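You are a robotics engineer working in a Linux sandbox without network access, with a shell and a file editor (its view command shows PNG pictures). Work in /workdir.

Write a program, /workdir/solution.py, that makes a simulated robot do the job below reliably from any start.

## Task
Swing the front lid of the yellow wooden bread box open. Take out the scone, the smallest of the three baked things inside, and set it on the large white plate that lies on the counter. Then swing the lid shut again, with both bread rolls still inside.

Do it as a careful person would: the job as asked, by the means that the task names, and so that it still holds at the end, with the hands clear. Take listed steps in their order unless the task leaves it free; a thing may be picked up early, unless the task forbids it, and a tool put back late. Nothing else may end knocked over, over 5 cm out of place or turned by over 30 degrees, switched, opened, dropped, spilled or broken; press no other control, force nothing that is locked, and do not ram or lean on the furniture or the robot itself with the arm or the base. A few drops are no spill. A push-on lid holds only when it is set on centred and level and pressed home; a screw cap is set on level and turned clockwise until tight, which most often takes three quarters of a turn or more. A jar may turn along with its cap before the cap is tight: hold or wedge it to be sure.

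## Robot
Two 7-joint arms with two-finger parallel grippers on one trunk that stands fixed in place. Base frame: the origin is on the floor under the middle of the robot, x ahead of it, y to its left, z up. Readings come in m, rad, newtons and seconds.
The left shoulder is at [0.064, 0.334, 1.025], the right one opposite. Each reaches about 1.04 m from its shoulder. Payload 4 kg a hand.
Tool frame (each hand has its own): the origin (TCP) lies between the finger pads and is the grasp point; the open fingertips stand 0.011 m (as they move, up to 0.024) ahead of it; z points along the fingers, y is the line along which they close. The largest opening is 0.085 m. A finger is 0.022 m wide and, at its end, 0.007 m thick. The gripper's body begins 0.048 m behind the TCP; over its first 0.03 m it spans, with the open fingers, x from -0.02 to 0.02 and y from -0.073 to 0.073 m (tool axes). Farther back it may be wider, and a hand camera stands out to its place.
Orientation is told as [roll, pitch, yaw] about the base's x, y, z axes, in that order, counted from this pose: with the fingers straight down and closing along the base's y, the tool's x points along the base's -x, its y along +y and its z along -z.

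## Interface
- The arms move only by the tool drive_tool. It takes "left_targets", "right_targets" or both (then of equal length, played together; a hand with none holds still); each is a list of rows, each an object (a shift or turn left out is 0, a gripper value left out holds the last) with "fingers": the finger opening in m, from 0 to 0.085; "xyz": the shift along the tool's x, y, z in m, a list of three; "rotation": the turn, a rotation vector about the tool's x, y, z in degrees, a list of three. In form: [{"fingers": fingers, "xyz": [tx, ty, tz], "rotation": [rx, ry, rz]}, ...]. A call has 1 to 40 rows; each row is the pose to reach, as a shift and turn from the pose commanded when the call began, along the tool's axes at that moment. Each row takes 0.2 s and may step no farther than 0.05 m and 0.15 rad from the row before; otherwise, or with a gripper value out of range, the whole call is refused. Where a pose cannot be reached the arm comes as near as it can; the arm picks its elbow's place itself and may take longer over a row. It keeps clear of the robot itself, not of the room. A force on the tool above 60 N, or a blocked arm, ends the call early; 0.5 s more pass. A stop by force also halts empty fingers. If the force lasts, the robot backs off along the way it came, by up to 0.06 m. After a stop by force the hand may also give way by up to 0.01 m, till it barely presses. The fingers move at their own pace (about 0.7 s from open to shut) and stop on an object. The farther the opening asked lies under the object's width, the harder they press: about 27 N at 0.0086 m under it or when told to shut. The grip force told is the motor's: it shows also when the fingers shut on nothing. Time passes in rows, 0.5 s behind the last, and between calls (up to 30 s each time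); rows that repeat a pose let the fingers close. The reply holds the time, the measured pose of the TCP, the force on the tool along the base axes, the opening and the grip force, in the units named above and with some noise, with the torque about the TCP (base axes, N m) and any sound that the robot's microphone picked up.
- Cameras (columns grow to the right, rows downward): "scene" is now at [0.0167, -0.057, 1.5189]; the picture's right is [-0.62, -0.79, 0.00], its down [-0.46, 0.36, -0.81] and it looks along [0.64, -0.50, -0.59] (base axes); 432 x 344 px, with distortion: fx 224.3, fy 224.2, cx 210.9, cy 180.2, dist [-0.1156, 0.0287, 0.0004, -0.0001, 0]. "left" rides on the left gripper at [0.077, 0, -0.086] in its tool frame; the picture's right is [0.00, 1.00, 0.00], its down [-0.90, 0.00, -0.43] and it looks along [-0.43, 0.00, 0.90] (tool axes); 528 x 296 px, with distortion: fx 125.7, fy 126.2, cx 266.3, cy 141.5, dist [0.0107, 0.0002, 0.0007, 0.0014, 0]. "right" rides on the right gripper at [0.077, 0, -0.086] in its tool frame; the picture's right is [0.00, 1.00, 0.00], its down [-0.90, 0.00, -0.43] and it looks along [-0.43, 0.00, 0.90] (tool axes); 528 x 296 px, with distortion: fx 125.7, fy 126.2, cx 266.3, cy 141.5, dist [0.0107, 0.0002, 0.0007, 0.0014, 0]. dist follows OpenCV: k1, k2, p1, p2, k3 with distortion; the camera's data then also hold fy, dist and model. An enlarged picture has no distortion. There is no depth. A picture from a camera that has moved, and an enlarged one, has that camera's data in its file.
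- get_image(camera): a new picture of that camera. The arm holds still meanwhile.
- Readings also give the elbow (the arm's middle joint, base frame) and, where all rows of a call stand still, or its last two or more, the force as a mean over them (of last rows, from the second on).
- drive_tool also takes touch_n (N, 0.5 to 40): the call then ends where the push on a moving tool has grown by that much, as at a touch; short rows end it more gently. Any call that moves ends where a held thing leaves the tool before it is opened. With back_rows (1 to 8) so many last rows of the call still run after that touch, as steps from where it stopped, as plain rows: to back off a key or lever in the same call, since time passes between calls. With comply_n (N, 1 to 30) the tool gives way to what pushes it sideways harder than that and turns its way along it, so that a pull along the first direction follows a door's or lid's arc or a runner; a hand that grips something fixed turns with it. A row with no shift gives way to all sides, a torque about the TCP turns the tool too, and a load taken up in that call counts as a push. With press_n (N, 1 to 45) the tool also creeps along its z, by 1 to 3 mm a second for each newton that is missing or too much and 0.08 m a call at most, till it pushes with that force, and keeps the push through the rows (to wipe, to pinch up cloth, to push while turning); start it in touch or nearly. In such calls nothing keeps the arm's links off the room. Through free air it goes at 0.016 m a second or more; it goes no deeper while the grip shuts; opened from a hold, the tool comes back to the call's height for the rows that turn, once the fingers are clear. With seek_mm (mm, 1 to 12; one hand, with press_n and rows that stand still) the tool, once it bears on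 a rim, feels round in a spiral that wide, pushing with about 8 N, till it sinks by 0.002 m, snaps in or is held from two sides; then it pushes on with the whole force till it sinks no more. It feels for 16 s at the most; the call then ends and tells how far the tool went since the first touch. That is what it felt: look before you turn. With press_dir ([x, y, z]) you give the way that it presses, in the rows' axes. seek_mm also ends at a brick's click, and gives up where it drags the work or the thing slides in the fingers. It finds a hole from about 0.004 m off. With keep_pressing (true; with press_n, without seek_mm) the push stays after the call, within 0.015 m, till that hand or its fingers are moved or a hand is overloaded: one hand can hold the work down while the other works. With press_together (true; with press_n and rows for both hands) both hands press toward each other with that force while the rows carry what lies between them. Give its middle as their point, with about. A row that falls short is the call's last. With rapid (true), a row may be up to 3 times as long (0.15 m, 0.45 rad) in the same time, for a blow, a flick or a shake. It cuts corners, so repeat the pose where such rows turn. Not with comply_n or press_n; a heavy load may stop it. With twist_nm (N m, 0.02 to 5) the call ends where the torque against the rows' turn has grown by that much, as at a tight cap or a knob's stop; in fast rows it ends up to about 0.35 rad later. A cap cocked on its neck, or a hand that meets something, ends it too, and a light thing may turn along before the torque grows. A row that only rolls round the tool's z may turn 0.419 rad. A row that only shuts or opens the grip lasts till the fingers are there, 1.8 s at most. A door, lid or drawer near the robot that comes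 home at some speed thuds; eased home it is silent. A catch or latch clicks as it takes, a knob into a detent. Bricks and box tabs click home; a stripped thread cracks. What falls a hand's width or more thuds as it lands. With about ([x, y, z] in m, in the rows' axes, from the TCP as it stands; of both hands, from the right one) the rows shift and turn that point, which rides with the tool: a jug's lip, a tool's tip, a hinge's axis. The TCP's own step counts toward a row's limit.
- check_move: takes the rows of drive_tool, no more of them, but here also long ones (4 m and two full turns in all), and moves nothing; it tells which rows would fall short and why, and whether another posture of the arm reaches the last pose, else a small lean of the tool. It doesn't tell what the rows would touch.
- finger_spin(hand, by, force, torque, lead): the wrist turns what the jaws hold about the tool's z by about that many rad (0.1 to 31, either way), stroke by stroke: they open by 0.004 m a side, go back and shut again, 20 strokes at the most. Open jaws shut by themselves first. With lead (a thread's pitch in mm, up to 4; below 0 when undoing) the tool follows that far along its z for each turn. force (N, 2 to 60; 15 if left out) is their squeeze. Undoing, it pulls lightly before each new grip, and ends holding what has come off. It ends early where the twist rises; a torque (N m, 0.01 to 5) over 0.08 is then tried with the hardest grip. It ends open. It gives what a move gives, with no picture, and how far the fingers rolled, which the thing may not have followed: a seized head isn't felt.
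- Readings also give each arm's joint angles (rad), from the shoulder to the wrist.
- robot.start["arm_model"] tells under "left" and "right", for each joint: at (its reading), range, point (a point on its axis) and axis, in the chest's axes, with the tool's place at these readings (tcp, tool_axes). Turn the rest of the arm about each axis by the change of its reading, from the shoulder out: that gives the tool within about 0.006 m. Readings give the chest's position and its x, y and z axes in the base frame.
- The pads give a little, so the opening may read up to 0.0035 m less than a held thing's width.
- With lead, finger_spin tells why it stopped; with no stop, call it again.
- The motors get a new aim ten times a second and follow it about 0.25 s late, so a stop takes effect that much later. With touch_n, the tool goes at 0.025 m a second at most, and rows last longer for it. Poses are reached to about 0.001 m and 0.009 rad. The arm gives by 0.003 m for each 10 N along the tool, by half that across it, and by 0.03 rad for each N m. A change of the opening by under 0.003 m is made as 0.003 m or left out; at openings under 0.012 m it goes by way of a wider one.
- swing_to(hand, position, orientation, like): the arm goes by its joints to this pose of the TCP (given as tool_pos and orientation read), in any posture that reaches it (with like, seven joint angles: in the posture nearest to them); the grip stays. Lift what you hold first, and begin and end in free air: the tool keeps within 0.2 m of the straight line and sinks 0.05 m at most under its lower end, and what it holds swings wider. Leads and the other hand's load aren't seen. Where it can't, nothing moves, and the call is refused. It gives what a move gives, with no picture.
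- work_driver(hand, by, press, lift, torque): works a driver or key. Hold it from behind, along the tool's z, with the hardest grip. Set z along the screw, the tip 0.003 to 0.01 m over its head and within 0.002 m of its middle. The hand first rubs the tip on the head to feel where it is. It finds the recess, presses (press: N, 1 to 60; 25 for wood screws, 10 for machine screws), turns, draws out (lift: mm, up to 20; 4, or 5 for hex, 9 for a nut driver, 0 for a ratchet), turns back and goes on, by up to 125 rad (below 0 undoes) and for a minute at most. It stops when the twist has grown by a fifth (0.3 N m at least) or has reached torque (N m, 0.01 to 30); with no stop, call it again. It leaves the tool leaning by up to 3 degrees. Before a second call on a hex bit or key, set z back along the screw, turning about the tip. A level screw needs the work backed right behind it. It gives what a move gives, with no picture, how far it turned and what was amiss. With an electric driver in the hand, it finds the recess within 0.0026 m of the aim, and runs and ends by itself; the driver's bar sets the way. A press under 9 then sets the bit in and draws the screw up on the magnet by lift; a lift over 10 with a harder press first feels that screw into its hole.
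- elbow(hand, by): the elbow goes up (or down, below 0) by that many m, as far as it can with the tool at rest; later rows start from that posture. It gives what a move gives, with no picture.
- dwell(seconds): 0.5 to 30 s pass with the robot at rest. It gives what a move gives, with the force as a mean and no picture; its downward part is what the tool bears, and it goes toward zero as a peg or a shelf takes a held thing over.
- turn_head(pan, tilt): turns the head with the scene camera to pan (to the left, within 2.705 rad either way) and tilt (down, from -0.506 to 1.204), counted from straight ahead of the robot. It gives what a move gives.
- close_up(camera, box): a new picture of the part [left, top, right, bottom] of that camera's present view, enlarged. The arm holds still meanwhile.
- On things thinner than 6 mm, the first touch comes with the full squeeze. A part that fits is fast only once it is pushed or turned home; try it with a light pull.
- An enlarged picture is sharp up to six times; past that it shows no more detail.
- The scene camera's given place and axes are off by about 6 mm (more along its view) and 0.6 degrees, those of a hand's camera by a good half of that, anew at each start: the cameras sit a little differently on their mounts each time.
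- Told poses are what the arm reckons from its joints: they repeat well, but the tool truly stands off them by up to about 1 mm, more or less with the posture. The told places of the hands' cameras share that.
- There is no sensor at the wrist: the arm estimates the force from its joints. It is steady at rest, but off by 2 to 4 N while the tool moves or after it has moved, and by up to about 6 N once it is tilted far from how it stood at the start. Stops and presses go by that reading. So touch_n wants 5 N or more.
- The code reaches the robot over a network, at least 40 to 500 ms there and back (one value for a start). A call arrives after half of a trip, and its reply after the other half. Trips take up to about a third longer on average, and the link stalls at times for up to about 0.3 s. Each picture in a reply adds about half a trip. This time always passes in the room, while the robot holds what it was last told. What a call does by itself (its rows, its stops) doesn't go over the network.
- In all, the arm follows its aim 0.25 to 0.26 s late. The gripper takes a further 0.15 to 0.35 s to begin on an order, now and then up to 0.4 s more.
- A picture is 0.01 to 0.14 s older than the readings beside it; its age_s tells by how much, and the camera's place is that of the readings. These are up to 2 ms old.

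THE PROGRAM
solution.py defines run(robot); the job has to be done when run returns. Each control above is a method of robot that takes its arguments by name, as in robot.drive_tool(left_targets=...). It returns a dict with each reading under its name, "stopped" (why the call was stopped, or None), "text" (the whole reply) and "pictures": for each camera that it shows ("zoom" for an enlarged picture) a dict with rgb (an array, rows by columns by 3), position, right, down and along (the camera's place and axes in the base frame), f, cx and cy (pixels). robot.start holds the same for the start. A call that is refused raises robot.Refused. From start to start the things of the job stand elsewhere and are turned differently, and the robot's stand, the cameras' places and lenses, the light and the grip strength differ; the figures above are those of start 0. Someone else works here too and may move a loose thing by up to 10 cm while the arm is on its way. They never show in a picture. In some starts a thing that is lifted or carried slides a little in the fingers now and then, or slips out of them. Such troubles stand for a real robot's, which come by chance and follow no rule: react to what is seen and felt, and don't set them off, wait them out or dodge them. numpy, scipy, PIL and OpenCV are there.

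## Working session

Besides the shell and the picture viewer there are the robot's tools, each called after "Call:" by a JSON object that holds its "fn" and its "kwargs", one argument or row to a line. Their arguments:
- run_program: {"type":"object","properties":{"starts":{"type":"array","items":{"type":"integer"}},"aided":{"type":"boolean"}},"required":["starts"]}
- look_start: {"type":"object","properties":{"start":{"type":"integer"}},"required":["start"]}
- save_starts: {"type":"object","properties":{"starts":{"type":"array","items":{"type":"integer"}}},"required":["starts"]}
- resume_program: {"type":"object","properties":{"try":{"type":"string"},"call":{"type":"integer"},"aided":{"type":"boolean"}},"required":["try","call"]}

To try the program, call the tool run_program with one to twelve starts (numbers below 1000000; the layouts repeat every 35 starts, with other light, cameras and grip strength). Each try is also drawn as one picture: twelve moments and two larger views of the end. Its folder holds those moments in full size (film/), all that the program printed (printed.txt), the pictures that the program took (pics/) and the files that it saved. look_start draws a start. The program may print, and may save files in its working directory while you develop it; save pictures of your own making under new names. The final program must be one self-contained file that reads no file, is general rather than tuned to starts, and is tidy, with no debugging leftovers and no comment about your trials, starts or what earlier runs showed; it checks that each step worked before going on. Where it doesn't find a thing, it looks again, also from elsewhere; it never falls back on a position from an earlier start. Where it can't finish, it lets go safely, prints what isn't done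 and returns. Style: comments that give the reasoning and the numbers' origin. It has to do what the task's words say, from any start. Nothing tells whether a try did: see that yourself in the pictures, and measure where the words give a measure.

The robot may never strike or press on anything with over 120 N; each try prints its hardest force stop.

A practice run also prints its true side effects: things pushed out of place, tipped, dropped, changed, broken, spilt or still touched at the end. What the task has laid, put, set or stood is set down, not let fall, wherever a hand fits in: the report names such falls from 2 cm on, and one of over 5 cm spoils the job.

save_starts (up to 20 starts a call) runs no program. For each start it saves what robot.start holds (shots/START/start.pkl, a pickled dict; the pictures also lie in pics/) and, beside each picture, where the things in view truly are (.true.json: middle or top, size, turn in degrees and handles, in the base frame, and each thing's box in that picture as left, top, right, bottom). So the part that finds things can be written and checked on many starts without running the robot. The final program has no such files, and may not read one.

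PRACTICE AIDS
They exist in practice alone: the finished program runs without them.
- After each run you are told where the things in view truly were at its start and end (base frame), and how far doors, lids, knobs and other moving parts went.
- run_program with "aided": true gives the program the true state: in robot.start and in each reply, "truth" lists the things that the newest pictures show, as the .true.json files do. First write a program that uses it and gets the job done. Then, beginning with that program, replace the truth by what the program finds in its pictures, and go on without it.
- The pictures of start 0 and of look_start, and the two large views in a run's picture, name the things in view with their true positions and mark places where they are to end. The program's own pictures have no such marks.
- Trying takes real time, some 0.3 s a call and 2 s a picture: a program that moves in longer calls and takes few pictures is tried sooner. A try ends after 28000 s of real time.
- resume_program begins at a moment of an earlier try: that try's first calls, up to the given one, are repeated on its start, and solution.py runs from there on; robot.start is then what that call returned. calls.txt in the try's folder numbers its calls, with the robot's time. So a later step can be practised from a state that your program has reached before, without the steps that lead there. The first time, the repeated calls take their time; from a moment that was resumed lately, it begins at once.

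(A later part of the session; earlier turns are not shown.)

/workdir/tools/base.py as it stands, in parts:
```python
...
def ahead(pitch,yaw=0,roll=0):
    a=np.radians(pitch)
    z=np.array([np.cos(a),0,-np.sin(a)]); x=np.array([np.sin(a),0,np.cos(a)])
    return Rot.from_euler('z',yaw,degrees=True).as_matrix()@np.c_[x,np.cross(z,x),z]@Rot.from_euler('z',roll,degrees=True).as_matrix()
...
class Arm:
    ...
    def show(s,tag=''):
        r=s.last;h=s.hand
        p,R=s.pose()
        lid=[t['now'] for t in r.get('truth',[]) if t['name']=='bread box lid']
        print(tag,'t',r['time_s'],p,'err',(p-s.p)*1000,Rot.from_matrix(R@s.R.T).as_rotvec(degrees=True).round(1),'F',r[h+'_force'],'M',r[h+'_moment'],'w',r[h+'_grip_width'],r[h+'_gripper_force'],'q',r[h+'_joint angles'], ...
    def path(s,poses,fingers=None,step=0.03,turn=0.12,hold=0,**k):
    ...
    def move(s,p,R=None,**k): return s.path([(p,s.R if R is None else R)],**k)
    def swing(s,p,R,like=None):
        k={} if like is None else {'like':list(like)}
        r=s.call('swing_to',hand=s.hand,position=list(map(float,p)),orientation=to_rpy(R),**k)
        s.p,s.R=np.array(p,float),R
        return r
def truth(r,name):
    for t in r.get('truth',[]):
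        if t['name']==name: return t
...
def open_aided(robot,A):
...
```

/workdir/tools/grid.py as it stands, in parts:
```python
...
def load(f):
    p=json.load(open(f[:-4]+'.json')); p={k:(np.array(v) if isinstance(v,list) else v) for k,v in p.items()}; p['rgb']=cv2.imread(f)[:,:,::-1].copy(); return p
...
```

View /workdir/view/a.png

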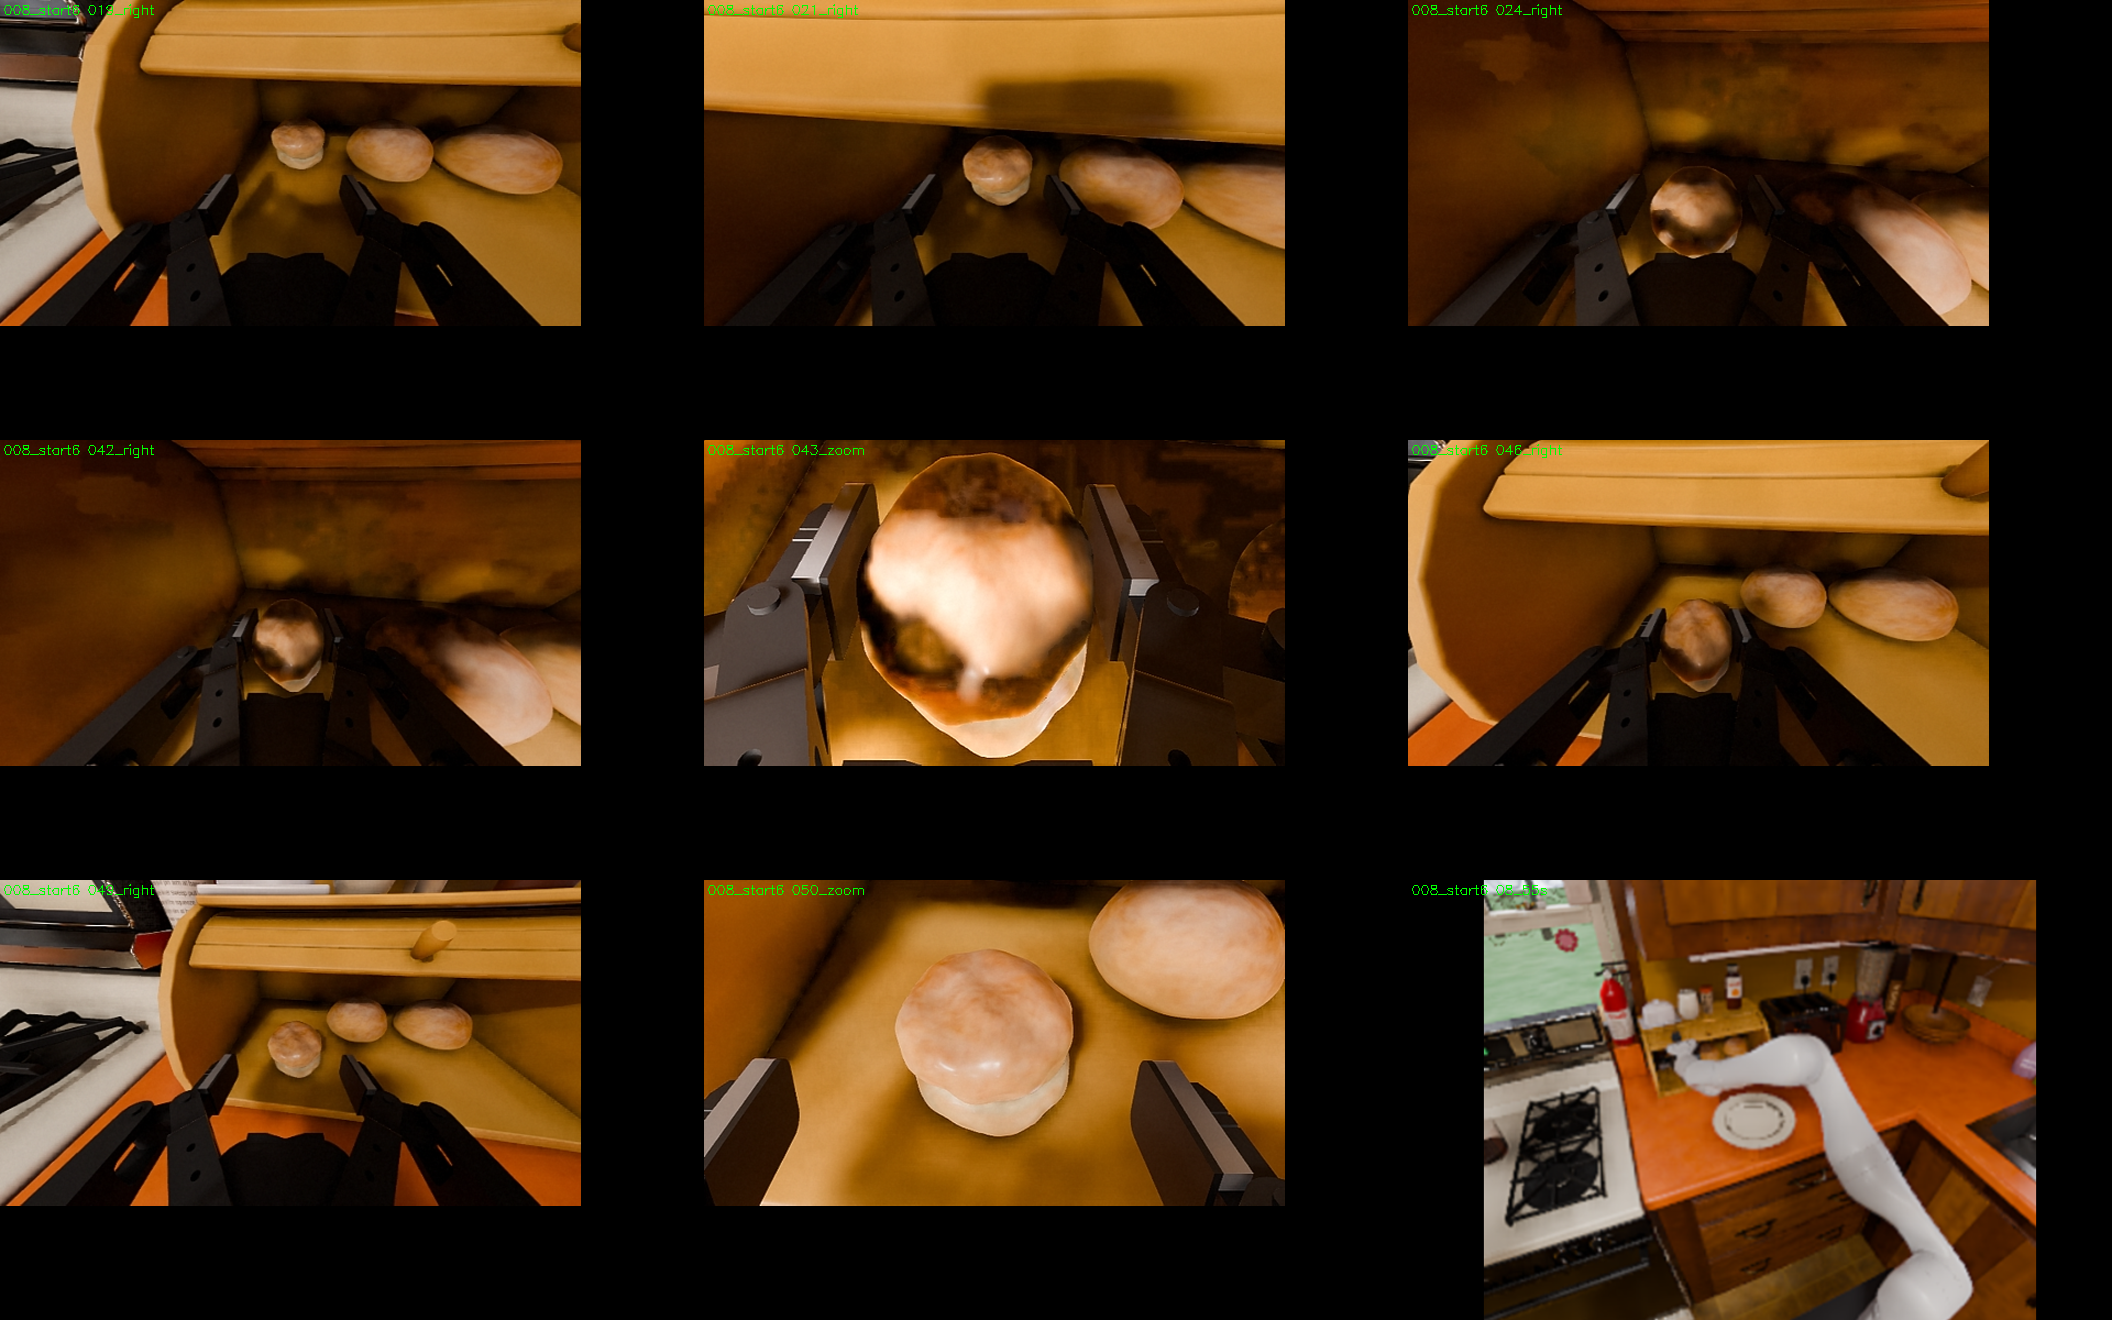

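```bash
cd /workdir; cat > tools/e5.py <<'E'
import pickle
def run(robot):
    D={}
    A=Arm(robot); L=Arm(robot,'left')
    L.move([0.36,0.33,1.25],step=0.04)
    A.swing([0.50,-0.33,1.18],ahead(35),like=[-0.2,0.1,-0.5,2.0,1.5,0.4,-1.6]); A.show('swing')
    y=truth(robot.start,'bread box lid')['handles'][0][1]
    def keep(n,r): D[n]=r; return r
    keep('head0',robot.get_image(camera='scene'))
    keep('ready',robot.get_image(camera='right'))
    A.move([0.70,y,1.03],ahead(22))
    r=keep('far',robot.get_image(camera='right'))
    keep('farz',robot.close_up(camera='right',box=[116,10,416,200]))
    A.move([0.775,y,0.975],ahead(28),fingers=0.04)
    r=keep('near',robot.get_image(camera='right'))
    keep('nearz',robot.close_up(camera='right',box=[176,100,356,220]))
    open_aided(robot,A)
    A.move([0.72,y,1.0],ahead(18),fingers=0.085); A.show('look')
    r=keep('in',robot.get_image(camera='right'))
    keep('inz',robot.close_up(camera='right',box=[136,10,396,160]))
    s=truth(r,'scone')
    print([(t['name'],t['centre'],t.get('size'),t.get('yaw')) for t in r['truth'] if t['name'] in('scone','bread roll','bread box','supper plate')])
    A.move([0.85,y+0.9*(s['centre'][1]-y),0.975],ahead(17))
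    r=keep('in2',robot.get_image(camera='right'))
    keep('in2z',robot.close_up(camera='right',box=[166,70,366,190]))
    keep('head1',robot.get_image(camera='scene'))
    pickle.dump(D,open('data.pkl','wb'))
E
cat tools/base.py tools/e5.py > solution.py
```

```text
(no output)
```

Call:
{"fn": "run_program", "kwargs": {
  "starts": [0,1,5,8,9,12,22,24],
  "aided": true
}}

```text
start 0: the program ran to its end; ended at 39 s after 22 calls; force stops 0; side effects: none; picture: runs/009_start0/film.png
truly, at the start (base frame, m): bread box lid middle [0.878, -0.3, 1.016], turned to -0.0 degrees (shut 0.0, open 50.0); supper plate middle [0.605, -0.567, 0.921], turned 157.0 degrees; front right burner grate middle [0.61, 0.182, 0.932], turned -90.0 degrees; front right burner knob middle [0.442, 0.12, 0.838], turned to 0.0 degrees (shut 0.0, open 200.0); back right burner knob middle [0.442, 0.198, 0.838], turned to 0.0 degrees (shut 0.0, open 200.0)
truly, at the end (base frame, m): bread box lid middle [0.98, -0.3, 1.068], turned to 49.8 degrees (shut 0.0, open 50.0); scone middle [0.97, -0.19, 0.954], turned -90.0 degrees; supper plate middle [0.605, -0.567, 0.921], turned 157.0 degrees; bread roll middle [0.97, -0.3, 0.953]; bread box middle [0.949, -0.3, 1.001], turned -90.0 degrees; butter dish middle [0.99, -0.167, 1.095], turned -86.0 degrees; butter dish cover middle [0.99, -0.167, 1.131], turned -86.0 degrees; creamer middle [0.985, -0.265, 1.131], turned -90.0 degrees; bread roll middle [0.97, -0.41, 0.953]; toothpick jar middle [1.0, -0.33, 1.134], turned -90.0 degrees; fire extinguisher middle [1.032, -0.059, 1.148], turned -90.0 degrees; honey bottle middle [0.99, -0.42, 1.163], turned -90.0 degrees; corner chest top drawer middle [0.685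, -0.449, 0.752], slid to 0.0 (shut 0.0, open 0.4); extinguisher lever middle [1.032, -0.073, 1.277], turned to -0.0 degrees (shut 0.0, open 14.0); back right burner grate middle [0.835, 0.182, 0.932], turned -90.0 degrees; left toaster lever middle [0.886, -0.596, 1.046], slid to -0.0 (shut 0.0, open 0.066)
truly, parts that move: bread box lid turns from 0 (shut) to 50 (open) degrees: -0 at the start, -0 to 49.8 on the way, 49.8 at the end; front right burner knob turns from 0 (shut) to 200 (open) degrees: 0 at the start, 0 to 0 on the way, 0 at the end; back right burner knob turns from 0 (shut) to 200 (open) degrees: 0 at the start, 0 to 0 on the way, 0 at the end; corner chest top drawer slides from 0 (shut) to 400 (open) mm: 0 at the start, 0 to 0 on the way, 0 at the end; left cancel key slides from 0 (shut) to 3 (open) mm: -0 at the start, -0 to -0 on the way, -0 at the end; left toaster lever slides from 0 (shut) to 66 (open) mm: -0 at the start, -0 to -0 on the way, -0 at the end; toast shade dial turns from 0 (shut) to 240 (open) degrees: 0 at the start, 0 to 0 on the way, 0 at the end; right cancel key slides from 0 (shut) to 3 (open) mm: -0 at the start, -0 to -0 on the way, -0 at the end
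swing t 15.0 [ 0.4998 -0.3303  1.1801] err [-0.2 -0.3  0.1] [-0.3 -0.  -0. ] F [0.1, -1.9, 0.6] M [0.38, 0.06, 0.25] w 0.0853 0.1 q [0.67, -0.349, 0.438, 2.098, 0.682, 0.483, -0.646] None [-0.0] []
grip t 26.4 [ 0.81   -0.3005  0.9573] err [ 0.2442 -0.5     0.2579] [-0.1  0.  -0.2] F [1.5, -0.4, -0.3] M [0.18, 0.03, -0.05] w 0.0176 18.3 q [-0.11, 0.737, -0.269, 1.723, -0.412, -0.433, 0.496] None [-0.0] []
opened t 31.0 [ 0.8828 -0.3005  1.0778] err [-0.4511 -0.5     0.3889] [-0.1 -0.  -0. ] F [-3.2, -2.7, -1.7] M [0.14, -0.32, 0.25] w 0.0176 18.7 q [0.297, 0.759, 0.55, 1.049, -0.616, 0.581, 0.323] None [49.8] []
look t 36.3 [ 0.7197 -0.2999  0.9999] err [-0.3  0.1 -0.1] [ 0.2 -0.1 -0.2] F [0.0, -0.3, 1.6] M [0.11, 0.25, 0.08] w 0.085 0.1 q [-0.077, 0.592, -0.213, 2.108, -0.182, -0.824, 0.202] None [49.8] []
[('scone', [0.97, -0.19, 0.954], [0.069, 0.068, 0.048], -90.0), ('supper plate', [0.605, -0.567, 0.921], [0.23, 0.23, 0.022], 157.0), ('bread roll', [0.97, -0.3, 0.953], None, None), ('bread box', [0.949, -0.3, 1.001], [0.4, 0.245, 0.181], -90.0), ('bread roll', [0.97, -0.41, 0.953], None, None)]

start 1: the program ran to its end; ended at 40 s after 22 calls; force stops 0; side effects: none; picture: runs/009_start1/film.png
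truly, at the start (base frame, m): bread box lid middle [0.878, -0.25, 1.016], turned to -0.0 degrees (shut 0.0, open 50.0); supper plate middle [0.57, -0.299, 0.921], turned -69.0 degrees; front right burner grate middle [0.61, 0.232, 0.932], turned -90.0 degrees; front right burner knob middle [0.442, 0.17, 0.838], turned to 0.0 degrees (shut 0.0, open 200.0); back right burner knob middle [0.442, 0.248, 0.838], turned to 0.0 degrees (shut 0.0, open 200.0)
truly, at the end (base frame, m): bread box lid middle [0.98, -0.25, 1.068], turned to 49.8 degrees (shut 0.0, open 50.0); scone middle [0.97, -0.14, 0.954], turned -90.0 degrees; supper plate middle [0.57, -0.299, 0.921], turned -69.0 degrees; bread roll middle [0.97, -0.251, 0.953]; bread box middle [0.949, -0.25, 1.001], turned -90.0 degrees; butter dish middle [0.99, -0.117, 1.095], turned -86.0 degrees; butter dish cover middle [0.99, -0.117, 1.131], turned -86.0 degrees; creamer middle [0.985, -0.215, 1.131], turned -90.0 degrees; bread roll middle [0.97, -0.361, 0.953]; toothpick jar middle [1.0, -0.28, 1.134], turned -90.0 degrees; fire extinguisher middle [1.032, -0.009, 1.148], turned -90.0 degrees; honey bottle middle [0.99, -0.37, 1.163], turned -90.0 degrees; corner chest top drawer middle [0.685, -0.399, 0.752], slid to 0.0 (shut 0.0, open 0.4); extinguisher lever middle [1.032, -0.023, 1.277], turned to -0.0 degrees (shut 0.0, open 14.0); back right burner grate middle [0.835, 0.232, 0.932], turned -90.0 degrees; left toaster lever middle [0.886, -0.546, 1.046], slid to -0.0 (shut 0.0, open 0.066)
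truly, parts that move: bread box lid turns from 0 (shut) to 50 (open) degrees: -0 at the start, -0 to 49.8 on the way, 49.8 at the end; front right burner knob turns from 0 (shut) to 200 (open) degrees: 0 at the start, 0 to 0 on the way, 0 at the end; back right burner knob turns from 0 (shut) to 200 (open) degrees: 0 at the start, 0 to 0 on the way, 0 at the end; corner chest top drawer slides from 0 (shut) to 400 (open) mm: 0 at the start, 0 to 0 on the way, 0 at the end; left cancel key slides from 0 (shut) to 3 (open) mm: -0 at the start, -0 to -0 on the way, -0 at the end; left toaster lever slides from 0 (shut) to 66 (open) mm: -0 at the start, -0 to -0 on the way, -0 at the end; toast shade dial turns from 0 (shut) to 240 (open) degrees: 0 at the start, 0 to 0 on the way, 0 at the end; right cancel key slides from 0 (shut) to 3 (open) mm: -0 at the start, -0 to -0 on the way, -0 at the end
swing t 13.8 [ 0.5001 -0.3301  1.1798] err [ 0.1 -0.1 -0.2] [-0.3 -0.1  0. ] F [-1.9, -1.0, -0.1] M [0.24, -0.2, 0.03] w 0.0851 0.0 q [0.675, -0.349, 0.44, 2.1, 0.688, 0.483, -0.651] None [-0.0] []
grip t 25.4 [ 0.8102 -0.25    0.9573] err [0.4442 0.     0.2579] [-0.1 -0.1  0. ] F [-0.3, -0.9, 2.1] M [0.25, 0.17, 0.17] w 0.0177 14.9 q [0.003, 0.744, -0.253, 1.702, 2.559, 0.464, -2.543] None [-0.0] []
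opened t 30.0 [ 0.8832 -0.2498  1.0781] err [-0.0511  0.2     0.6889] [ 0.1 -0.3 -0.1] F [-1.9, 0.1, 0.7] M [-0.01, 0.01, -0.13] w 0.0177 15.5 q [0.49, 0.829, 0.848, 1.037, 2.286, -0.654, -2.793] None [49.8] []
look t 36.4 [ 0.7197 -0.2501  1.0005] err [-0.3 -0.1  0.5] [ 0.   0.  -0.2] F [-0.1, -0.5, 2.9] M [0.12, 0.28, 0.04] w 0.0851 0.0 q [-0.152, 0.656, -0.517, 2.073, 2.698, 0.909, -2.635] None [49.8] []
[('scone', [0.97, -0.14, 0.954], [0.069, 0.068, 0.048], -90.0), ('supper plate', [0.57, -0.299, 0.921], [0.23, 0.23, 0.022], -69.0), ('bread roll', [0.97, -0.251, 0.953], None, None), ('bread box', [0.949, -0.25, 1.001], [0.4, 0.245, 0.181], -90.0), ('bread roll', [0.97, -0.361, 0.953], None, None)]

start 5: the program ran to its end; ended at 38 s after 22 calls; force stops 0; side effects: none; picture: runs/009_start5/film.png
truly, at the start (base frame, m): bread box lid middle [0.878, -0.25, 1.016], turned to -0.0 degrees (shut 0.0, open 50.0); supper plate middle [0.626, -0.396, 0.921], turned -158.0 degrees; front right burner knob middle [0.442, 0.17, 0.838], turned to 0.0 degrees (shut 0.0, open 200.0); front right burner grate middle [0.61, 0.232, 0.932], turned -90.0 degrees; back right burner knob middle [0.442, 0.248, 0.838], turned to 0.0 degrees (shut 0.0, open 200.0)
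truly, at the end (base frame, m): bread box lid middle [0.979, -0.25, 1.068], turned to 49.7 degrees (shut 0.0, open 50.0); scone middle [0.97, -0.14, 0.954], turned -90.0 degrees; supper plate middle [0.626, -0.396, 0.921], turned -158.0 degrees; bread roll middle [0.97, -0.25, 0.953]; bread box middle [0.95, -0.25, 1.001], turned -90.0 degrees; butter dish middle [0.99, -0.117, 1.095], turned -86.0 degrees; butter dish cover middle [0.99, -0.117, 1.131], turned -86.0 degrees; creamer middle [0.985, -0.215, 1.131], turned -90.0 degrees; bread roll middle [0.97, -0.36, 0.953]; toothpick jar middle [1.0, -0.28, 1.134], turned -90.0 degrees; fire extinguisher middle [1.032, -0.008, 1.148], turned -90.0 degrees; honey bottle middle [0.99, -0.37, 1.163], turned -90.0 degrees; corner chest top drawer middle [0.685, -0.399, 0.752], slid to 0.0 (shut 0.0, open 0.4); extinguisher lever middle [1.032, -0.023, 1.277], turned to -0.0 degrees (shut 0.0, open 14.0); back right burner grate middle [0.835, 0.232, 0.932], turned -90.0 degrees; left toaster lever middle [0.886, -0.546, 1.046], slid to -0.0 (shut 0.0, open 0.066)
truly, parts that move: bread box lid turns from 0 (shut) to 50 (open) degrees: -0 at the start, -0 to 49.7 on the way, 49.7 at the end; front right burner knob turns from 0 (shut) to 200 (open) degrees: 0 at the start, 0 to 0 on the way, 0 at the end; back right burner knob turns from 0 (shut) to 200 (open) degrees: 0 at the start, 0 to 0 on the way, 0 at the end; corner chest top drawer slides from 0 (shut) to 400 (open) mm: 0 at the start, 0 to 0 on the way, 0 at the end; left toaster lever slides from 0 (shut) to 66 (open) mm: -0 at the start, -0 to -0 on the way, -0 at the end; toast shade dial turns from 0 (shut) to 240 (open) degrees: 0 at the start, 0 to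 0 on the way, 0 at the end; right cancel key slides from 0 (shut) to 3 (open) mm: -0 at the start, -0 to -0 on the way, -0 at the end; left cancel key slides from 0 (shut) to 3 (open) mm: -0 at the start, -0 to -0 on the way, -0 at the end
swing t 11.3 [ 0.5004 -0.33    1.1803] err [0.4 0.  0.3] [ 0.1  0.2 -0.1] F [3.1, -2.9, 0.9] M [0.46, 0.12, 0.23] w 0.0852 0.1 q [0.691, -0.351, 0.452, 2.094, 0.682, 0.492, -0.651] None [-0.0] []
grip t 22.8 [ 0.8096 -0.2498  0.9572] err [-0.1558  0.2     0.1579] [ 0.2 -0.2  0.1] F [1.9, -1.7, 1.0] M [-0.02, 0.15, 0.16] w 0.0175 17.4 q [-0.012, 0.747, -0.276, 1.703, 2.56, 0.471, -2.536] None [-0.0] []
opened t 27.5 [ 0.8824 -0.2497  1.0775] err [-0.8511  0.3     0.0889] [ 0. -0.  0.] F [-0.3, -0.1, 1.4] M [-0.08, 0.3, 0.02] w 0.0175 17.1 q [0.494, 0.831, 0.855, 1.037, 2.281, -0.661, -2.787] None [49.4] []
look t 33.3 [ 0.72   -0.2496  1.0003] err [0.  0.4 0.3] [-0.  -0.1  0.1] F [5.2, -1.6, 1.7] M [0.12, 0.29, 0.36] w 0.0852 0.0 q [-0.152, 0.656, -0.513, 2.073, 2.709, 0.908, -2.642] None [49.7] []
[('scone', [0.97, -0.14, 0.954], [0.069, 0.068, 0.048], -90.0), ('supper plate', [0.626, -0.396, 0.921], [0.23, 0.23, 0.022], -158.0), ('bread roll', [0.97, -0.25, 0.953], None, None), ('bread box', [0.95, -0.25, 1.001], [0.4, 0.245, 0.181], -90.0), ('bread roll', [0.97, -0.36, 0.953], None, None)]

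start 8: the program ran to its end; ended at 37 s after 22 calls; force stops 0; side effects: none; picture: runs/009_start8/film.png
truly, at the start (base frame, m): bread box lid middle [0.878, -0.35, 1.016], turned to -0.0 degrees (shut 0.0, open 50.0); supper plate middle [0.578, -0.589, 0.921], turned 169.0 degrees; front right burner grate middle [0.61, 0.132, 0.932], turned -90.0 degrees; front right burner knob middle [0.442, 0.07, 0.838], turned to 0.0 degrees (shut 0.0, open 200.0); back right burner knob middle [0.442, 0.148, 0.838], turned to 0.0 degrees (shut 0.0, open 200.0)
truly, at the end (base frame, m): bread box lid middle [0.979, -0.35, 1.068], turned to 49.5 degrees (shut 0.0, open 50.0); scone middle [0.97, -0.24, 0.954], turned -90.0 degrees; supper plate middle [0.578, -0.589, 0.921], turned 169.0 degrees; bread roll middle [0.97, -0.35, 0.953]; bread box middle [0.949, -0.35, 1.001], turned -90.0 degrees; butter dish middle [0.99, -0.217, 1.095], turned -86.0 degrees; butter dish cover middle [0.99, -0.217, 1.131], turned -86.0 degrees; creamer middle [0.985, -0.315, 1.131], turned -90.0 degrees; bread roll middle [0.97, -0.46, 0.953]; toothpick jar middle [1.0, -0.38, 1.134], turned -90.0 degrees; fire extinguisher middle [1.032, -0.109, 1.148], turned -90.0 degrees; honey bottle middle [0.99, -0.47, 1.163], turned -90.0 degrees; extinguisher pin middle [1.017, -0.115, 1.269], slid to 0.0 (shut 0.0, open 0.026); corner chest top drawer middle [0.685, -0.499, 0.752], slid to 0.0 (shut 0.0, open 0.4); extinguisher lever middle [1.032, -0.123, 1.277], turned to -0.0 degrees (shut 0.0, open 14.0); back right burner grate middle [0.835, 0.132, 0.932], turned -90.0 degrees
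truly, parts that move: bread box lid turns from 0 (shut) to 50 (open) degrees: -0 at the start, -0 to 49.5 on the way, 49.5 at the end; front right burner knob turns from 0 (shut) to 200 (open) degrees: 0 at the start, 0 to 0 on the way, 0 at the end; back right burner knob turns from 0 (shut) to 200 (open) degrees: 0 at the start, 0 to 0 on the way, 0 at the end; corner chest top drawer slides from 0 (shut) to 400 (open) mm: 0 at the start, 0 to 0 on the way, 0 at the end; left cancel key slides from 0 (shut) to 3 (open) mm: -0 at the start, -0 to -0 on the way, -0 at the end; left toaster lever slides from 0 (shut) to 66 (open) mm: -0 at the start, -0 to -0 on the way, -0 at the end; toast shade dial turns from 0 (shut) to 240 (open) degrees: 0 at the start, 0 to 0 on the way, 0 at the end; right cancel key slides from 0 (shut) to 3 (open) mm: -0 at the start, -0 to -0 on the way, -0 at the end
swing t 14.3 [ 0.4998 -0.3304  1.1802] err [-0.2 -0.4  0.2] [-0.1 -0.1  0.1] F [-0.8, 0.0, -2.2] M [0.03, -0.23, -0.08] w 0.0851 0.1 q [0.67, -0.351, 0.44, 2.1, 0.677, 0.478, -0.641] None [-0.0] []
grip t 24.0 [ 0.8098 -0.352   0.9572] err [ 0.0442 -2.      0.1579] [-0.2  0.1 -0.3] F [2.0, -3.4, -4.2] M [0.06, -0.44, -0.11] w 0.0175 33.6 q [-0.066, 0.712, -0.033, 1.73, 0.054, -0.38, -0.01] None [-0.0] []
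opened t 28.6 [ 0.8819 -0.352   1.0773] err [-1.3511 -2.     -0.1111] [-0.2  0.1 -0.1] F [-1.7, -2.2, -3.8] M [-0.03, -0.24, -0.18] w 0.0175 34.0 q [-0.08, 0.728, -0.093, 1.04, 0.068, 0.511, -0.003] None [49.5] []
look t 33.4 [ 0.7194 -0.35    1.    ] err [-0.6  0.   0. ] [-0.  -0.1 -0.1] F [-1.4, 1.4, -3.1] M [-0.01, -0.35, -0.3] w 0.0851 0.1 q [-0.098, 0.576, -0.054, 2.115, 0.056, -0.806, 0.005] None [49.5] []
[('scone', [0.97, -0.24, 0.954], [0.069, 0.068, 0.048], -90.0), ('supper plate', [0.578, -0.589, 0.921], [0.23, 0.23, 0.022], 169.0), ('bread roll', [0.97, -0.35, 0.953], None, None), ('bread box', [0.949, -0.35, 1.001], [0.4, 0.245, 0.181], -90.0), ('bread roll', [0.97, -0.46, 0.953], None, None)]

start 9: the program ran to its end; ended at 40 s after 22 calls; force stops 0; side effects: none; picture: runs/009_start9/film.png
truly, at the start (base frame, m): bread box lid middle [0.878, -0.25, 1.016], turned to -0.0 degrees (shut 0.0, open 50.0); supper plate middle [0.605, -0.483, 0.921], turned -19.0 degrees; front right burner knob middle [0.442, 0.17, 0.838], turned to 0.0 degrees (shut 0.0, open 200.0); front right burner grate middle [0.61, 0.232, 0.932], turned -90.0 degrees; back right burner knob middle [0.442, 0.248, 0.838], turned to 0.0 degrees (shut 0.0, open 200.0)
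truly, at the end (base frame, m): bread box lid middle [0.98, -0.25, 1.068], turned to 50.0 degrees (shut 0.0, open 50.0); scone middle [0.97, -0.14, 0.954], turned -90.0 degrees; supper plate middle [0.605, -0.483, 0.921], turned -19.0 degrees; bread roll middle [0.97, -0.251, 0.953]; bread box middle [0.949, -0.25, 1.001], turned -90.0 degrees; butter dish middle [0.99, -0.117, 1.095], turned -86.0 degrees; butter dish cover middle [0.99, -0.117, 1.131], turned -86.0 degrees; creamer middle [0.985, -0.215, 1.131], turned -90.0 degrees; bread roll middle [0.97, -0.361, 0.953]; toothpick jar middle [1.0, -0.28, 1.134], turned -90.0 degrees; fire extinguisher middle [1.032, -0.009, 1.148], turned -90.0 degrees; honey bottle middle [0.99, -0.37, 1.163], turned -90.0 degrees; cabinet light switch middle [0.802, -0.23, 1.313], slid to 0.0 (shut 0.0, open 0.014); corner chest top drawer middle [0.685, -0.399, 0.752], slid to 0.0 (shut 0.0, open 0.4); extinguisher pin middle [1.017, -0.015, 1.269], slid to 0.0 (shut 0.0, open 0.026); extinguisher lever middle [1.032, -0.023, 1.277], turned to -0.0 degrees (shut 0.0, open 14.0)
truly, parts that move: bread box lid turns from 0 (shut) to 50 (open) degrees: -0 at the start, -0 to 50 on the way, 50 at the end; front right burner knob turns from 0 (shut) to 200 (open) degrees: 0 at the start, 0 to 0 on the way, 0 at the end; back right burner knob turns from 0 (shut) to 200 (open) degrees: 0 at the start, 0 to 0 on the way, 0 at the end; cabinet light switch slides from 0 (shut) to 14 (open) mm: 0 at the start, 0 to 0 on the way, 0 at the end; corner chest top drawer slides from 0 (shut) to 400 (open) mm: 0 at the start, 0 to 0 on the way, 0 at the end; left toaster lever slides from 0 (shut) to 66 (open) mm: -0 at the start, -0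 to -0 on the way, -0 at the end; toast shade dial turns from 0 (shut) to 240 (open) degrees: 0 at the start, 0 to 0 on the way, 0 at the end; left cancel key slides from 0 (shut) to 3 (open) mm: -0 at the start, -0 to -0 on the way, -0 at the end
swing t 11.5 [ 0.5002 -0.3302  1.1801] err [ 0.2 -0.2  0.1] [-0.1 -0.  -0.3] F [0.1, -1.4, -1.8] M [0.14, -0.25, 0.12] w 0.0851 0.0 q [0.66, -0.346, 0.429, 2.096, 0.67, 0.482, -0.641] None [-0.0] []
grip t 24.0 [ 0.8096 -0.2469  0.9568] err [-0.1558  3.1    -0.2421] [-0.1  0.1  0.5] F [0.1, -1.6, -2.4] M [0.45, -0.52, 0.56] w 0.0175 17.2 q [0.003, 0.744, -0.257, 1.7, 2.559, 0.457, -2.539] None [-0.0] []
opened t 28.7 [ 0.8823 -0.2484  1.0758] err [-0.9511  1.6    -1.6111] [-0.   0.5  0.2] F [-3.4, 0.2, -4.1] M [0.52, -0.39, 0.24] w 0.0175 17.3 q [0.487, 0.831, 0.843, 1.026, 2.297, -0.67, -2.796] None [50.0] []
look t 35.8 [ 0.7197 -0.2494  1.0001] err [-0.3  0.6  0.1] [ 0.1 -0.   0.1] F [-1.6, -1.1, -3.8] M [0.23, -0.72, 0.04] w 0.0847 0.1 q [-0.157, 0.656, -0.52, 2.073, 2.705, 0.906, -2.639] None [50.0] []
[('scone', [0.97, -0.14, 0.954], [0.069, 0.068, 0.048], -90.0), ('supper plate', [0.605, -0.483, 0.921], [0.23, 0.23, 0.022], -19.0), ('bread roll', [0.97, -0.251, 0.953], None, None), ('bread box', [0.949, -0.25, 1.001], [0.4, 0.245, 0.181], -90.0), ('bread roll', [0.97, -0.361, 0.953], None, None)]

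start 12: the program ran to its end; ended at 37 s after 22 calls; force stops 0; side effects: none; picture: runs/009_start12/film.png
truly, at the start (base frame, m): bread box lid middle [0.878, -0.25, 1.016], turned to -0.0 degrees (shut 0.0, open 50.0); supper plate middle [0.585, -0.552, 0.921], turned -5.0 degrees; front right burner grate middle [0.61, 0.232, 0.932], turned -90.0 degrees; front right burner knob middle [0.442, 0.17, 0.838], turned to 0.0 degrees (shut 0.0, open 200.0); back right burner knob middle [0.442, 0.248, 0.838], turned to 0.0 degrees (shut 0.0, open 200.0)
truly, at the end (base frame, m): bread box lid middle [0.98, -0.25, 1.068], turned to 49.9 degrees (shut 0.0, open 50.0); scone middle [0.97, -0.14, 0.954], turned -90.0 degrees; supper plate middle [0.585, -0.552, 0.921], turned -5.0 degrees; bread roll middle [0.97, -0.25, 0.953]; bread box middle [0.95, -0.25, 1.001], turned -90.0 degrees; butter dish middle [0.99, -0.117, 1.095], turned -86.0 degrees; butter dish cover middle [0.99, -0.117, 1.131], turned -86.0 degrees; creamer middle [0.985, -0.215, 1.131], turned -90.0 degrees; bread roll middle [0.97, -0.36, 0.953]; toothpick jar middle [1.0, -0.28, 1.134], turned -90.0 degrees; fire extinguisher middle [1.032, -0.008, 1.148], turned -90.0 degrees; honey bottle middle [0.99, -0.37, 1.163], turned -90.0 degrees; corner chest top drawer middle [0.685, -0.399, 0.752], slid to 0.0 (shut 0.0, open 0.4); extinguisher lever middle [1.032, -0.023, 1.277], turned to -0.0 degrees (shut 0.0, open 14.0); back right burner grate middle [0.835, 0.232, 0.932], turned -90.0 degrees; left toaster lever middle [0.886, -0.546, 1.046], slid to -0.0 (shut 0.0, open 0.066)
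truly, parts that move: bread box lid turns from 0 (shut) to 50 (open) degrees: -0 at the start, -0 to 49.9 on the way, 49.9 at the end; front right burner knob turns from 0 (shut) to 200 (open) degrees: 0 at the start, 0 to 0 on the way, 0 at the end; back right burner knob turns from 0 (shut) to 200 (open) degrees: 0 at the start, 0 to 0 on the way, 0 at the end; corner chest top drawer slides from 0 (shut) to 400 (open) mm: 0 at the start, 0 to 0 on the way, 0 at the end; left cancel key slides from 0 (shut) to 3 (open) mm: -0 at the start, -0 to -0 on the way, -0 at the end; left toaster lever slides from 0 (shut) to 66 (open) mm: -0 at the start, -0 to -0 on the way, -0 at the end; toast shade dial turns from 0 (shut) to 240 (open) degrees: 0 at the start, 0 to 0 on the way, 0 at the end; right cancel key slides from 0 (shut) to 3 (open) mm: -0 at the start, -0 to -0 on the way, -0 at the end
swing t 10.8 [ 0.4998 -0.3302  1.18  ] err [-0.2 -0.2  0. ] [ 0.1 -0.  -0.1] F [1.5, -0.9, 0.1] M [0.19, 0.02, 0.0] w 0.0853 0.2 q [0.707, -0.358, 0.464, 2.098, 0.7, 0.492, -0.665] None [-0.0] []
grip t 22.7 [ 0.8099 -0.25    0.9572] err [0.1442 0.     0.1579] [ 0.2  0.2 -0. ] F [1.2, -2.1, 0.9] M [0.31, -0.07, 0.16] w 0.0176 28.0 q [-0.002, 0.744, -0.262, 1.698, 2.545, 0.459, -2.531] None [-0.0] []
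opened t 27.4 [ 0.8832 -0.2498  1.0781] err [-0.0511  0.2     0.6889] [-0.1 -0.1  0. ] F [1.0, -1.1, -0.7] M [0.39, 0.11, 0.15] w 0.0176 28.2 q [0.496, 0.833, 0.86, 1.035, 2.276, -0.663, -2.784] None [49.9] []
look t 33.2 [ 0.7197 -0.2502  1.0003] err [-0.3 -0.2  0.3] [ 0.1 -0.2 -0.1] F [2.1, -2.5, -1.1] M [0.31, 0.06, 0.27] w 0.0853 0.0 q [-0.152, 0.658, -0.513, 2.077, 2.709, 0.915, -2.646] None [49.9] []
[('scone', [0.97, -0.14, 0.954], [0.069, 0.068, 0.048], -90.0), ('supper plate', [0.585, -0.552, 0.921], [0.23, 0.23, 0.022], -5.0), ('bread roll', [0.97, -0.25, 0.953], None, None), ('bread box', [0.95, -0.25, 1.001], [0.4, 0.245, 0.181], -90.0), ('bread roll', [0.97, -0.36, 0.953], None, None)]

start 22: the program ran to its end; ended at 44 s after 22 calls; force stops 0; side effects: none; picture: runs/009_start22/film.png
truly, at the start (base frame, m): bread box lid middle [0.878, -0.3, 1.016], turned to -0.0 degrees (shut 0.0, open 50.0); supper plate middle [0.669, -0.509, 0.921], turned 9.0 degrees; front right burner grate middle [0.61, 0.182, 0.932], turned -90.0 degrees; front right burner knob middle [0.442, 0.12, 0.838], turned to 0.0 degrees (shut 0.0, open 200.0); back right burner knob middle [0.442, 0.198, 0.838], turned to 0.0 degrees (shut 0.0, open 200.0)
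truly, at the end (base frame, m): bread box lid middle [0.979, -0.3, 1.068], turned to 49.7 degrees (shut 0.0, open 50.0); scone middle [0.97, -0.19, 0.954], turned -90.0 degrees; supper plate middle [0.669, -0.509, 0.921], turned 9.0 degrees; bread roll middle [0.97, -0.301, 0.953]; bread box middle [0.949, -0.3, 1.001], turned -90.0 degrees; butter dish middle [0.99, -0.167, 1.095], turned -86.0 degrees; butter dish cover middle [0.99, -0.167, 1.131], turned -86.0 degrees; creamer middle [0.985, -0.265, 1.131], turned -90.0 degrees; bread roll middle [0.97, -0.411, 0.953]; toothpick jar middle [1.0, -0.33, 1.134], turned -90.0 degrees; fire extinguisher middle [1.032, -0.059, 1.148], turned -90.0 degrees; honey bottle middle [0.99, -0.42, 1.163], turned -90.0 degrees; corner chest top drawer middle [0.685, -0.449, 0.752], slid to 0.0 (shut 0.0, open 0.4); extinguisher lever middle [1.032, -0.073, 1.277], turned to -0.0 degrees (shut 0.0, open 14.0); back right burner grate middle [0.835, 0.182, 0.932], turned -90.0 degrees; left toaster lever middle [0.886, -0.596, 1.046], slid to -0.0 (shut 0.0, open 0.066)
truly, parts that move: bread box lid turns from 0 (shut) to 50 (open) degrees: -0 at the start, -0 to 49.7 on the way, 49.7 at the end; front right burner knob turns from 0 (shut) to 200 (open) degrees: 0 at the start, 0 to 0 on the way, 0 at the end; back right burner knob turns from 0 (shut) to 200 (open) degrees: 0 at the start, 0 to 0 on the way, 0 at the end; corner chest top drawer slides from 0 (shut) to 400 (open) mm: 0 at the start, 0 to 0 on the way, 0 at the end; left cancel key slides from 0 (shut) to 3 (open) mm: -0 at the start, -0 to -0 on the way, -0 at the end; left toaster lever slides from 0 (shut) to 66 (open) mm: -0 at the start, -0 to -0 on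 the way, -0 at the end; toast shade dial turns from 0 (shut) to 240 (open) degrees: 0 at the start, 0 to 0 on the way, 0 at the end; right cancel key slides from 0 (shut) to 3 (open) mm: -0 at the start, -0 to -0 on the way, -0 at the end
swing t 15.9 [ 0.4998 -0.3302  1.1803] err [-0.2 -0.2  0.3] [-0.1 -0.2  0.2] F [-0.2, -3.4, 1.9] M [0.24, 0.24, 0.61] w 0.0853 0.1 q [0.665, -0.351, 0.442, 2.101, 0.665, 0.471, -0.625] None [-0.0] []
grip t 28.9 [ 0.8098 -0.2999  0.9568] err [ 0.0442  0.1    -0.2421] [ 0.1  0.  -0. ] F [0.2, -2.4, 2.1] M [-0.02, 0.16, 0.58] w 0.0177 20.3 q [-0.15, 0.747, -0.328, 1.723, -0.44, -0.445, 0.553] None [-0.0] []
opened t 33.7 [ 0.8826 -0.2998  1.0775] err [-0.6511  0.2     0.0889] [ 0.1 -0.2 -0. ] F [-1.3, -1.3, 2.8] M [0.12, 0.42, 0.25] w 0.0177 20.2 q [0.311, 0.761, 0.579, 1.061, -0.665, 0.578, 0.356] None [49.7] []
look t 39.6 [ 0.7195 -0.2997  1.0008] err [-0.5  0.3  0.8] [-0.1 -0.1 -0. ] F [0.1, -2.6, 2.6] M [0.19, 0.3, 0.67] w 0.0853 0.1 q [-0.138, 0.6, -0.297, 2.107, -0.209, -0.831, 0.271] None [49.7] []
[('scone', [0.97, -0.19, 0.954], [0.069, 0.068, 0.048], -90.0), ('supper plate', [0.669, -0.509, 0.921], [0.23, 0.23, 0.022], 9.0), ('bread roll', [0.97, -0.301, 0.953], None, None), ('bread box', [0.949, -0.3, 1.001], [0.4, 0.245, 0.181], -90.0), ('bread roll', [0.97, -0.411, 0.953], None, None)]

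start 24: the program ran to its end; ended at 35 s after 22 calls; force stops 0; side effects: none; picture: runs/009_start24/film.png
truly, at the start (base frame, m): bread box lid middle [0.878, -0.35, 1.016], turned to -0.0 degrees (shut 0.0, open 50.0); supper plate middle [0.585, -0.447, 0.921], turned -42.0 degrees; front right burner grate middle [0.61, 0.132, 0.932], turned -90.0 degrees; front right burner knob middle [0.442, 0.07, 0.838], turned to 0.0 degrees (shut 0.0, open 200.0); back right burner knob middle [0.442, 0.148, 0.838], turned to 0.0 degrees (shut 0.0, open 200.0)
truly, at the end (base frame, m): bread box lid middle [0.979, -0.35, 1.068], turned to 49.5 degrees (shut 0.0, open 50.0); scone middle [0.97, -0.24, 0.954], turned -90.0 degrees; supper plate middle [0.585, -0.447, 0.921], turned -42.0 degrees; bread roll middle [0.97, -0.351, 0.953]; bread box middle [0.949, -0.35, 1.001], turned -90.0 degrees; butter dish middle [0.99, -0.217, 1.095], turned -86.0 degrees; butter dish cover middle [0.99, -0.217, 1.131], turned -86.0 degrees; creamer middle [0.985, -0.315, 1.131], turned -90.0 degrees; bread roll middle [0.97, -0.46, 0.953]; toothpick jar middle [1.0, -0.38, 1.134], turned -90.0 degrees; fire extinguisher middle [1.032, -0.109, 1.148], turned -90.0 degrees; honey bottle middle [0.99, -0.47, 1.163], turned -90.0 degrees; corner chest top drawer middle [0.685, -0.499, 0.752], slid to 0.0 (shut 0.0, open 0.4); extinguisher lever middle [1.032, -0.123, 1.277], turned to -0.0 degrees (shut 0.0, open 14.0); back right burner grate middle [0.835, 0.132, 0.932], turned -90.0 degrees; left toaster lever middle [0.886, -0.646, 1.046], slid to -0.0 (shut 0.0, open 0.066)
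truly, parts that move: bread box lid turns from 0 (shut) to 50 (open) degrees: -0 at the start, -0 to 49.5 on the way, 49.5 at the end; front right burner knob turns from 0 (shut) to 200 (open) degrees: 0 at the start, 0 to 0 on the way, 0 at the end; back right burner knob turns from 0 (shut) to 200 (open) degrees: 0 at the start, 0 to 0 on the way, 0 at the end; corner chest top drawer slides from 0 (shut) to 400 (open) mm: 0 at the start, 0 to 0 on the way, 0 at the end; left cancel key slides from 0 (shut) to 3 (open) mm: -0 at the start, -0 to -0 on the way, -0 at the end; left toaster lever slides from 0 (shut) to 66 (open) mm: -0 at the start, -0 to -0 on the way, -0 at the end; toast shade dial turns from 0 (shut) to 240 (open) degrees: 0 at the start, 0 to 0 on the way, 0 at the end; right cancel key slides from 0 (shut) to 3 (open) mm: -0 at the start, -0 to -0 on the way, -0 at the end
swing t 10.7 [ 0.5001 -0.3303  1.18  ] err [ 0.1 -0.3  0. ] [ 0.1 -0.1 -0.3] F [-0.5, -1.8, 1.0] M [0.11, 0.17, -0.01] w 0.0851 0.1 q [0.667, -0.349, 0.436, 2.098, 0.677, 0.48, -0.649] None [-0.0] []
grip t 21.1 [ 0.8096 -0.3486  0.9574] err [-0.1558  1.4     0.3579] [-0.2 -0.1  0.2] F [-1.0, -0.5, -0.5] M [0.33, -0.1, 0.23] w 0.0176 15.8 q [-0.075, 0.714, -0.049, 1.733, 0.054, -0.387, 0.002] None [-0.0] []
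opened t 25.8 [ 0.8826 -0.3483  1.0774] err [-0.6511  1.7    -0.0111] [ 0.1 -0.   0.3] F [-3.1, 0.8, -1.7] M [0.37, -0.22, -0.06] w 0.0176 16.3 q [-0.075, 0.73, -0.087, 1.04, 0.054, 0.511, 0.005] None [49.5] []
look t 31.0 [ 0.7197 -0.3503  1.0005] err [-0.3 -0.3  0.5] [-0.1 -0.1  0.2] F [0.4, -1.4, 0.8] M [0.05, 0.29, -0.1] w 0.0851 0.1 q [-0.124, 0.578, -0.087, 2.114, 0.051, -0.805, 0.028] None [49.5] []
[('scone', [0.97, -0.24, 0.954], [0.069, 0.068, 0.048], -90.0), ('supper plate', [0.585, -0.447, 0.921], [0.23, 0.23, 0.022], -42.0), ('bread roll', [0.97, -0.351, 0.953], None, None), ('bread box', [0.949, -0.35, 1.001], [0.4, 0.245, 0.181], -90.0), ('bread roll', [0.97, -0.46, 0.953], None, None)]
```

```bash
cd /workdir; ls runs/009_start0; cat > tools/data.py <<'E'
import pickle,glob,numpy as np,cv2
def loadall(pat='runs/009_start*'):
    out={}
    for d in sorted(glob.glob(pat)):
        D=pickle.load(open(glob.glob(d+'/**/data.pkl',recursive=True)[0],'rb'))
        out[int(d.split('start')[1])]=D
    return out
def pic(r): return list(r['pictures'].values())[0]
def tile(ims,cols,out,sc=1):
    ims=[cv2.resize(i,None,fx=sc,fy=sc,interpolation=cv2.INTER_AREA if sc<1 else cv2.INTER_CUBIC) for i in ims]
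    ims=[np.dstack([i]*3) if i.ndim==2 else i for i in ims]
    H=max(i.shape[0] for i in ims); W=max(i.shape[1] for i in ims); rows=(len(ims)+cols-1)//cols
    M=np.zeros((rows*H,cols*W,3),np.uint8)
    for k,im in enumerate(ims): M[k//cols*H:k//cols*H+im.shape[0],k%cols*W:k%cols*W+im.shape[1]]=im
    cv2.imwrite(out,M[:,:,::-1])
E
python3 - <<'E'
import sys; sys.path.insert(0,'tools')
from data import *
A=loadall()
tile([pic(A[s][n])['rgb'] for n in ['head0','ready','far','farz','nearz','in','in2z','head1'] for s in [0,9,22,8]],4,'view/a.png',0.8)
E
```

```text
calls.txt
data.pkl
film
film.png
pics
printed.txt
solution.py
```

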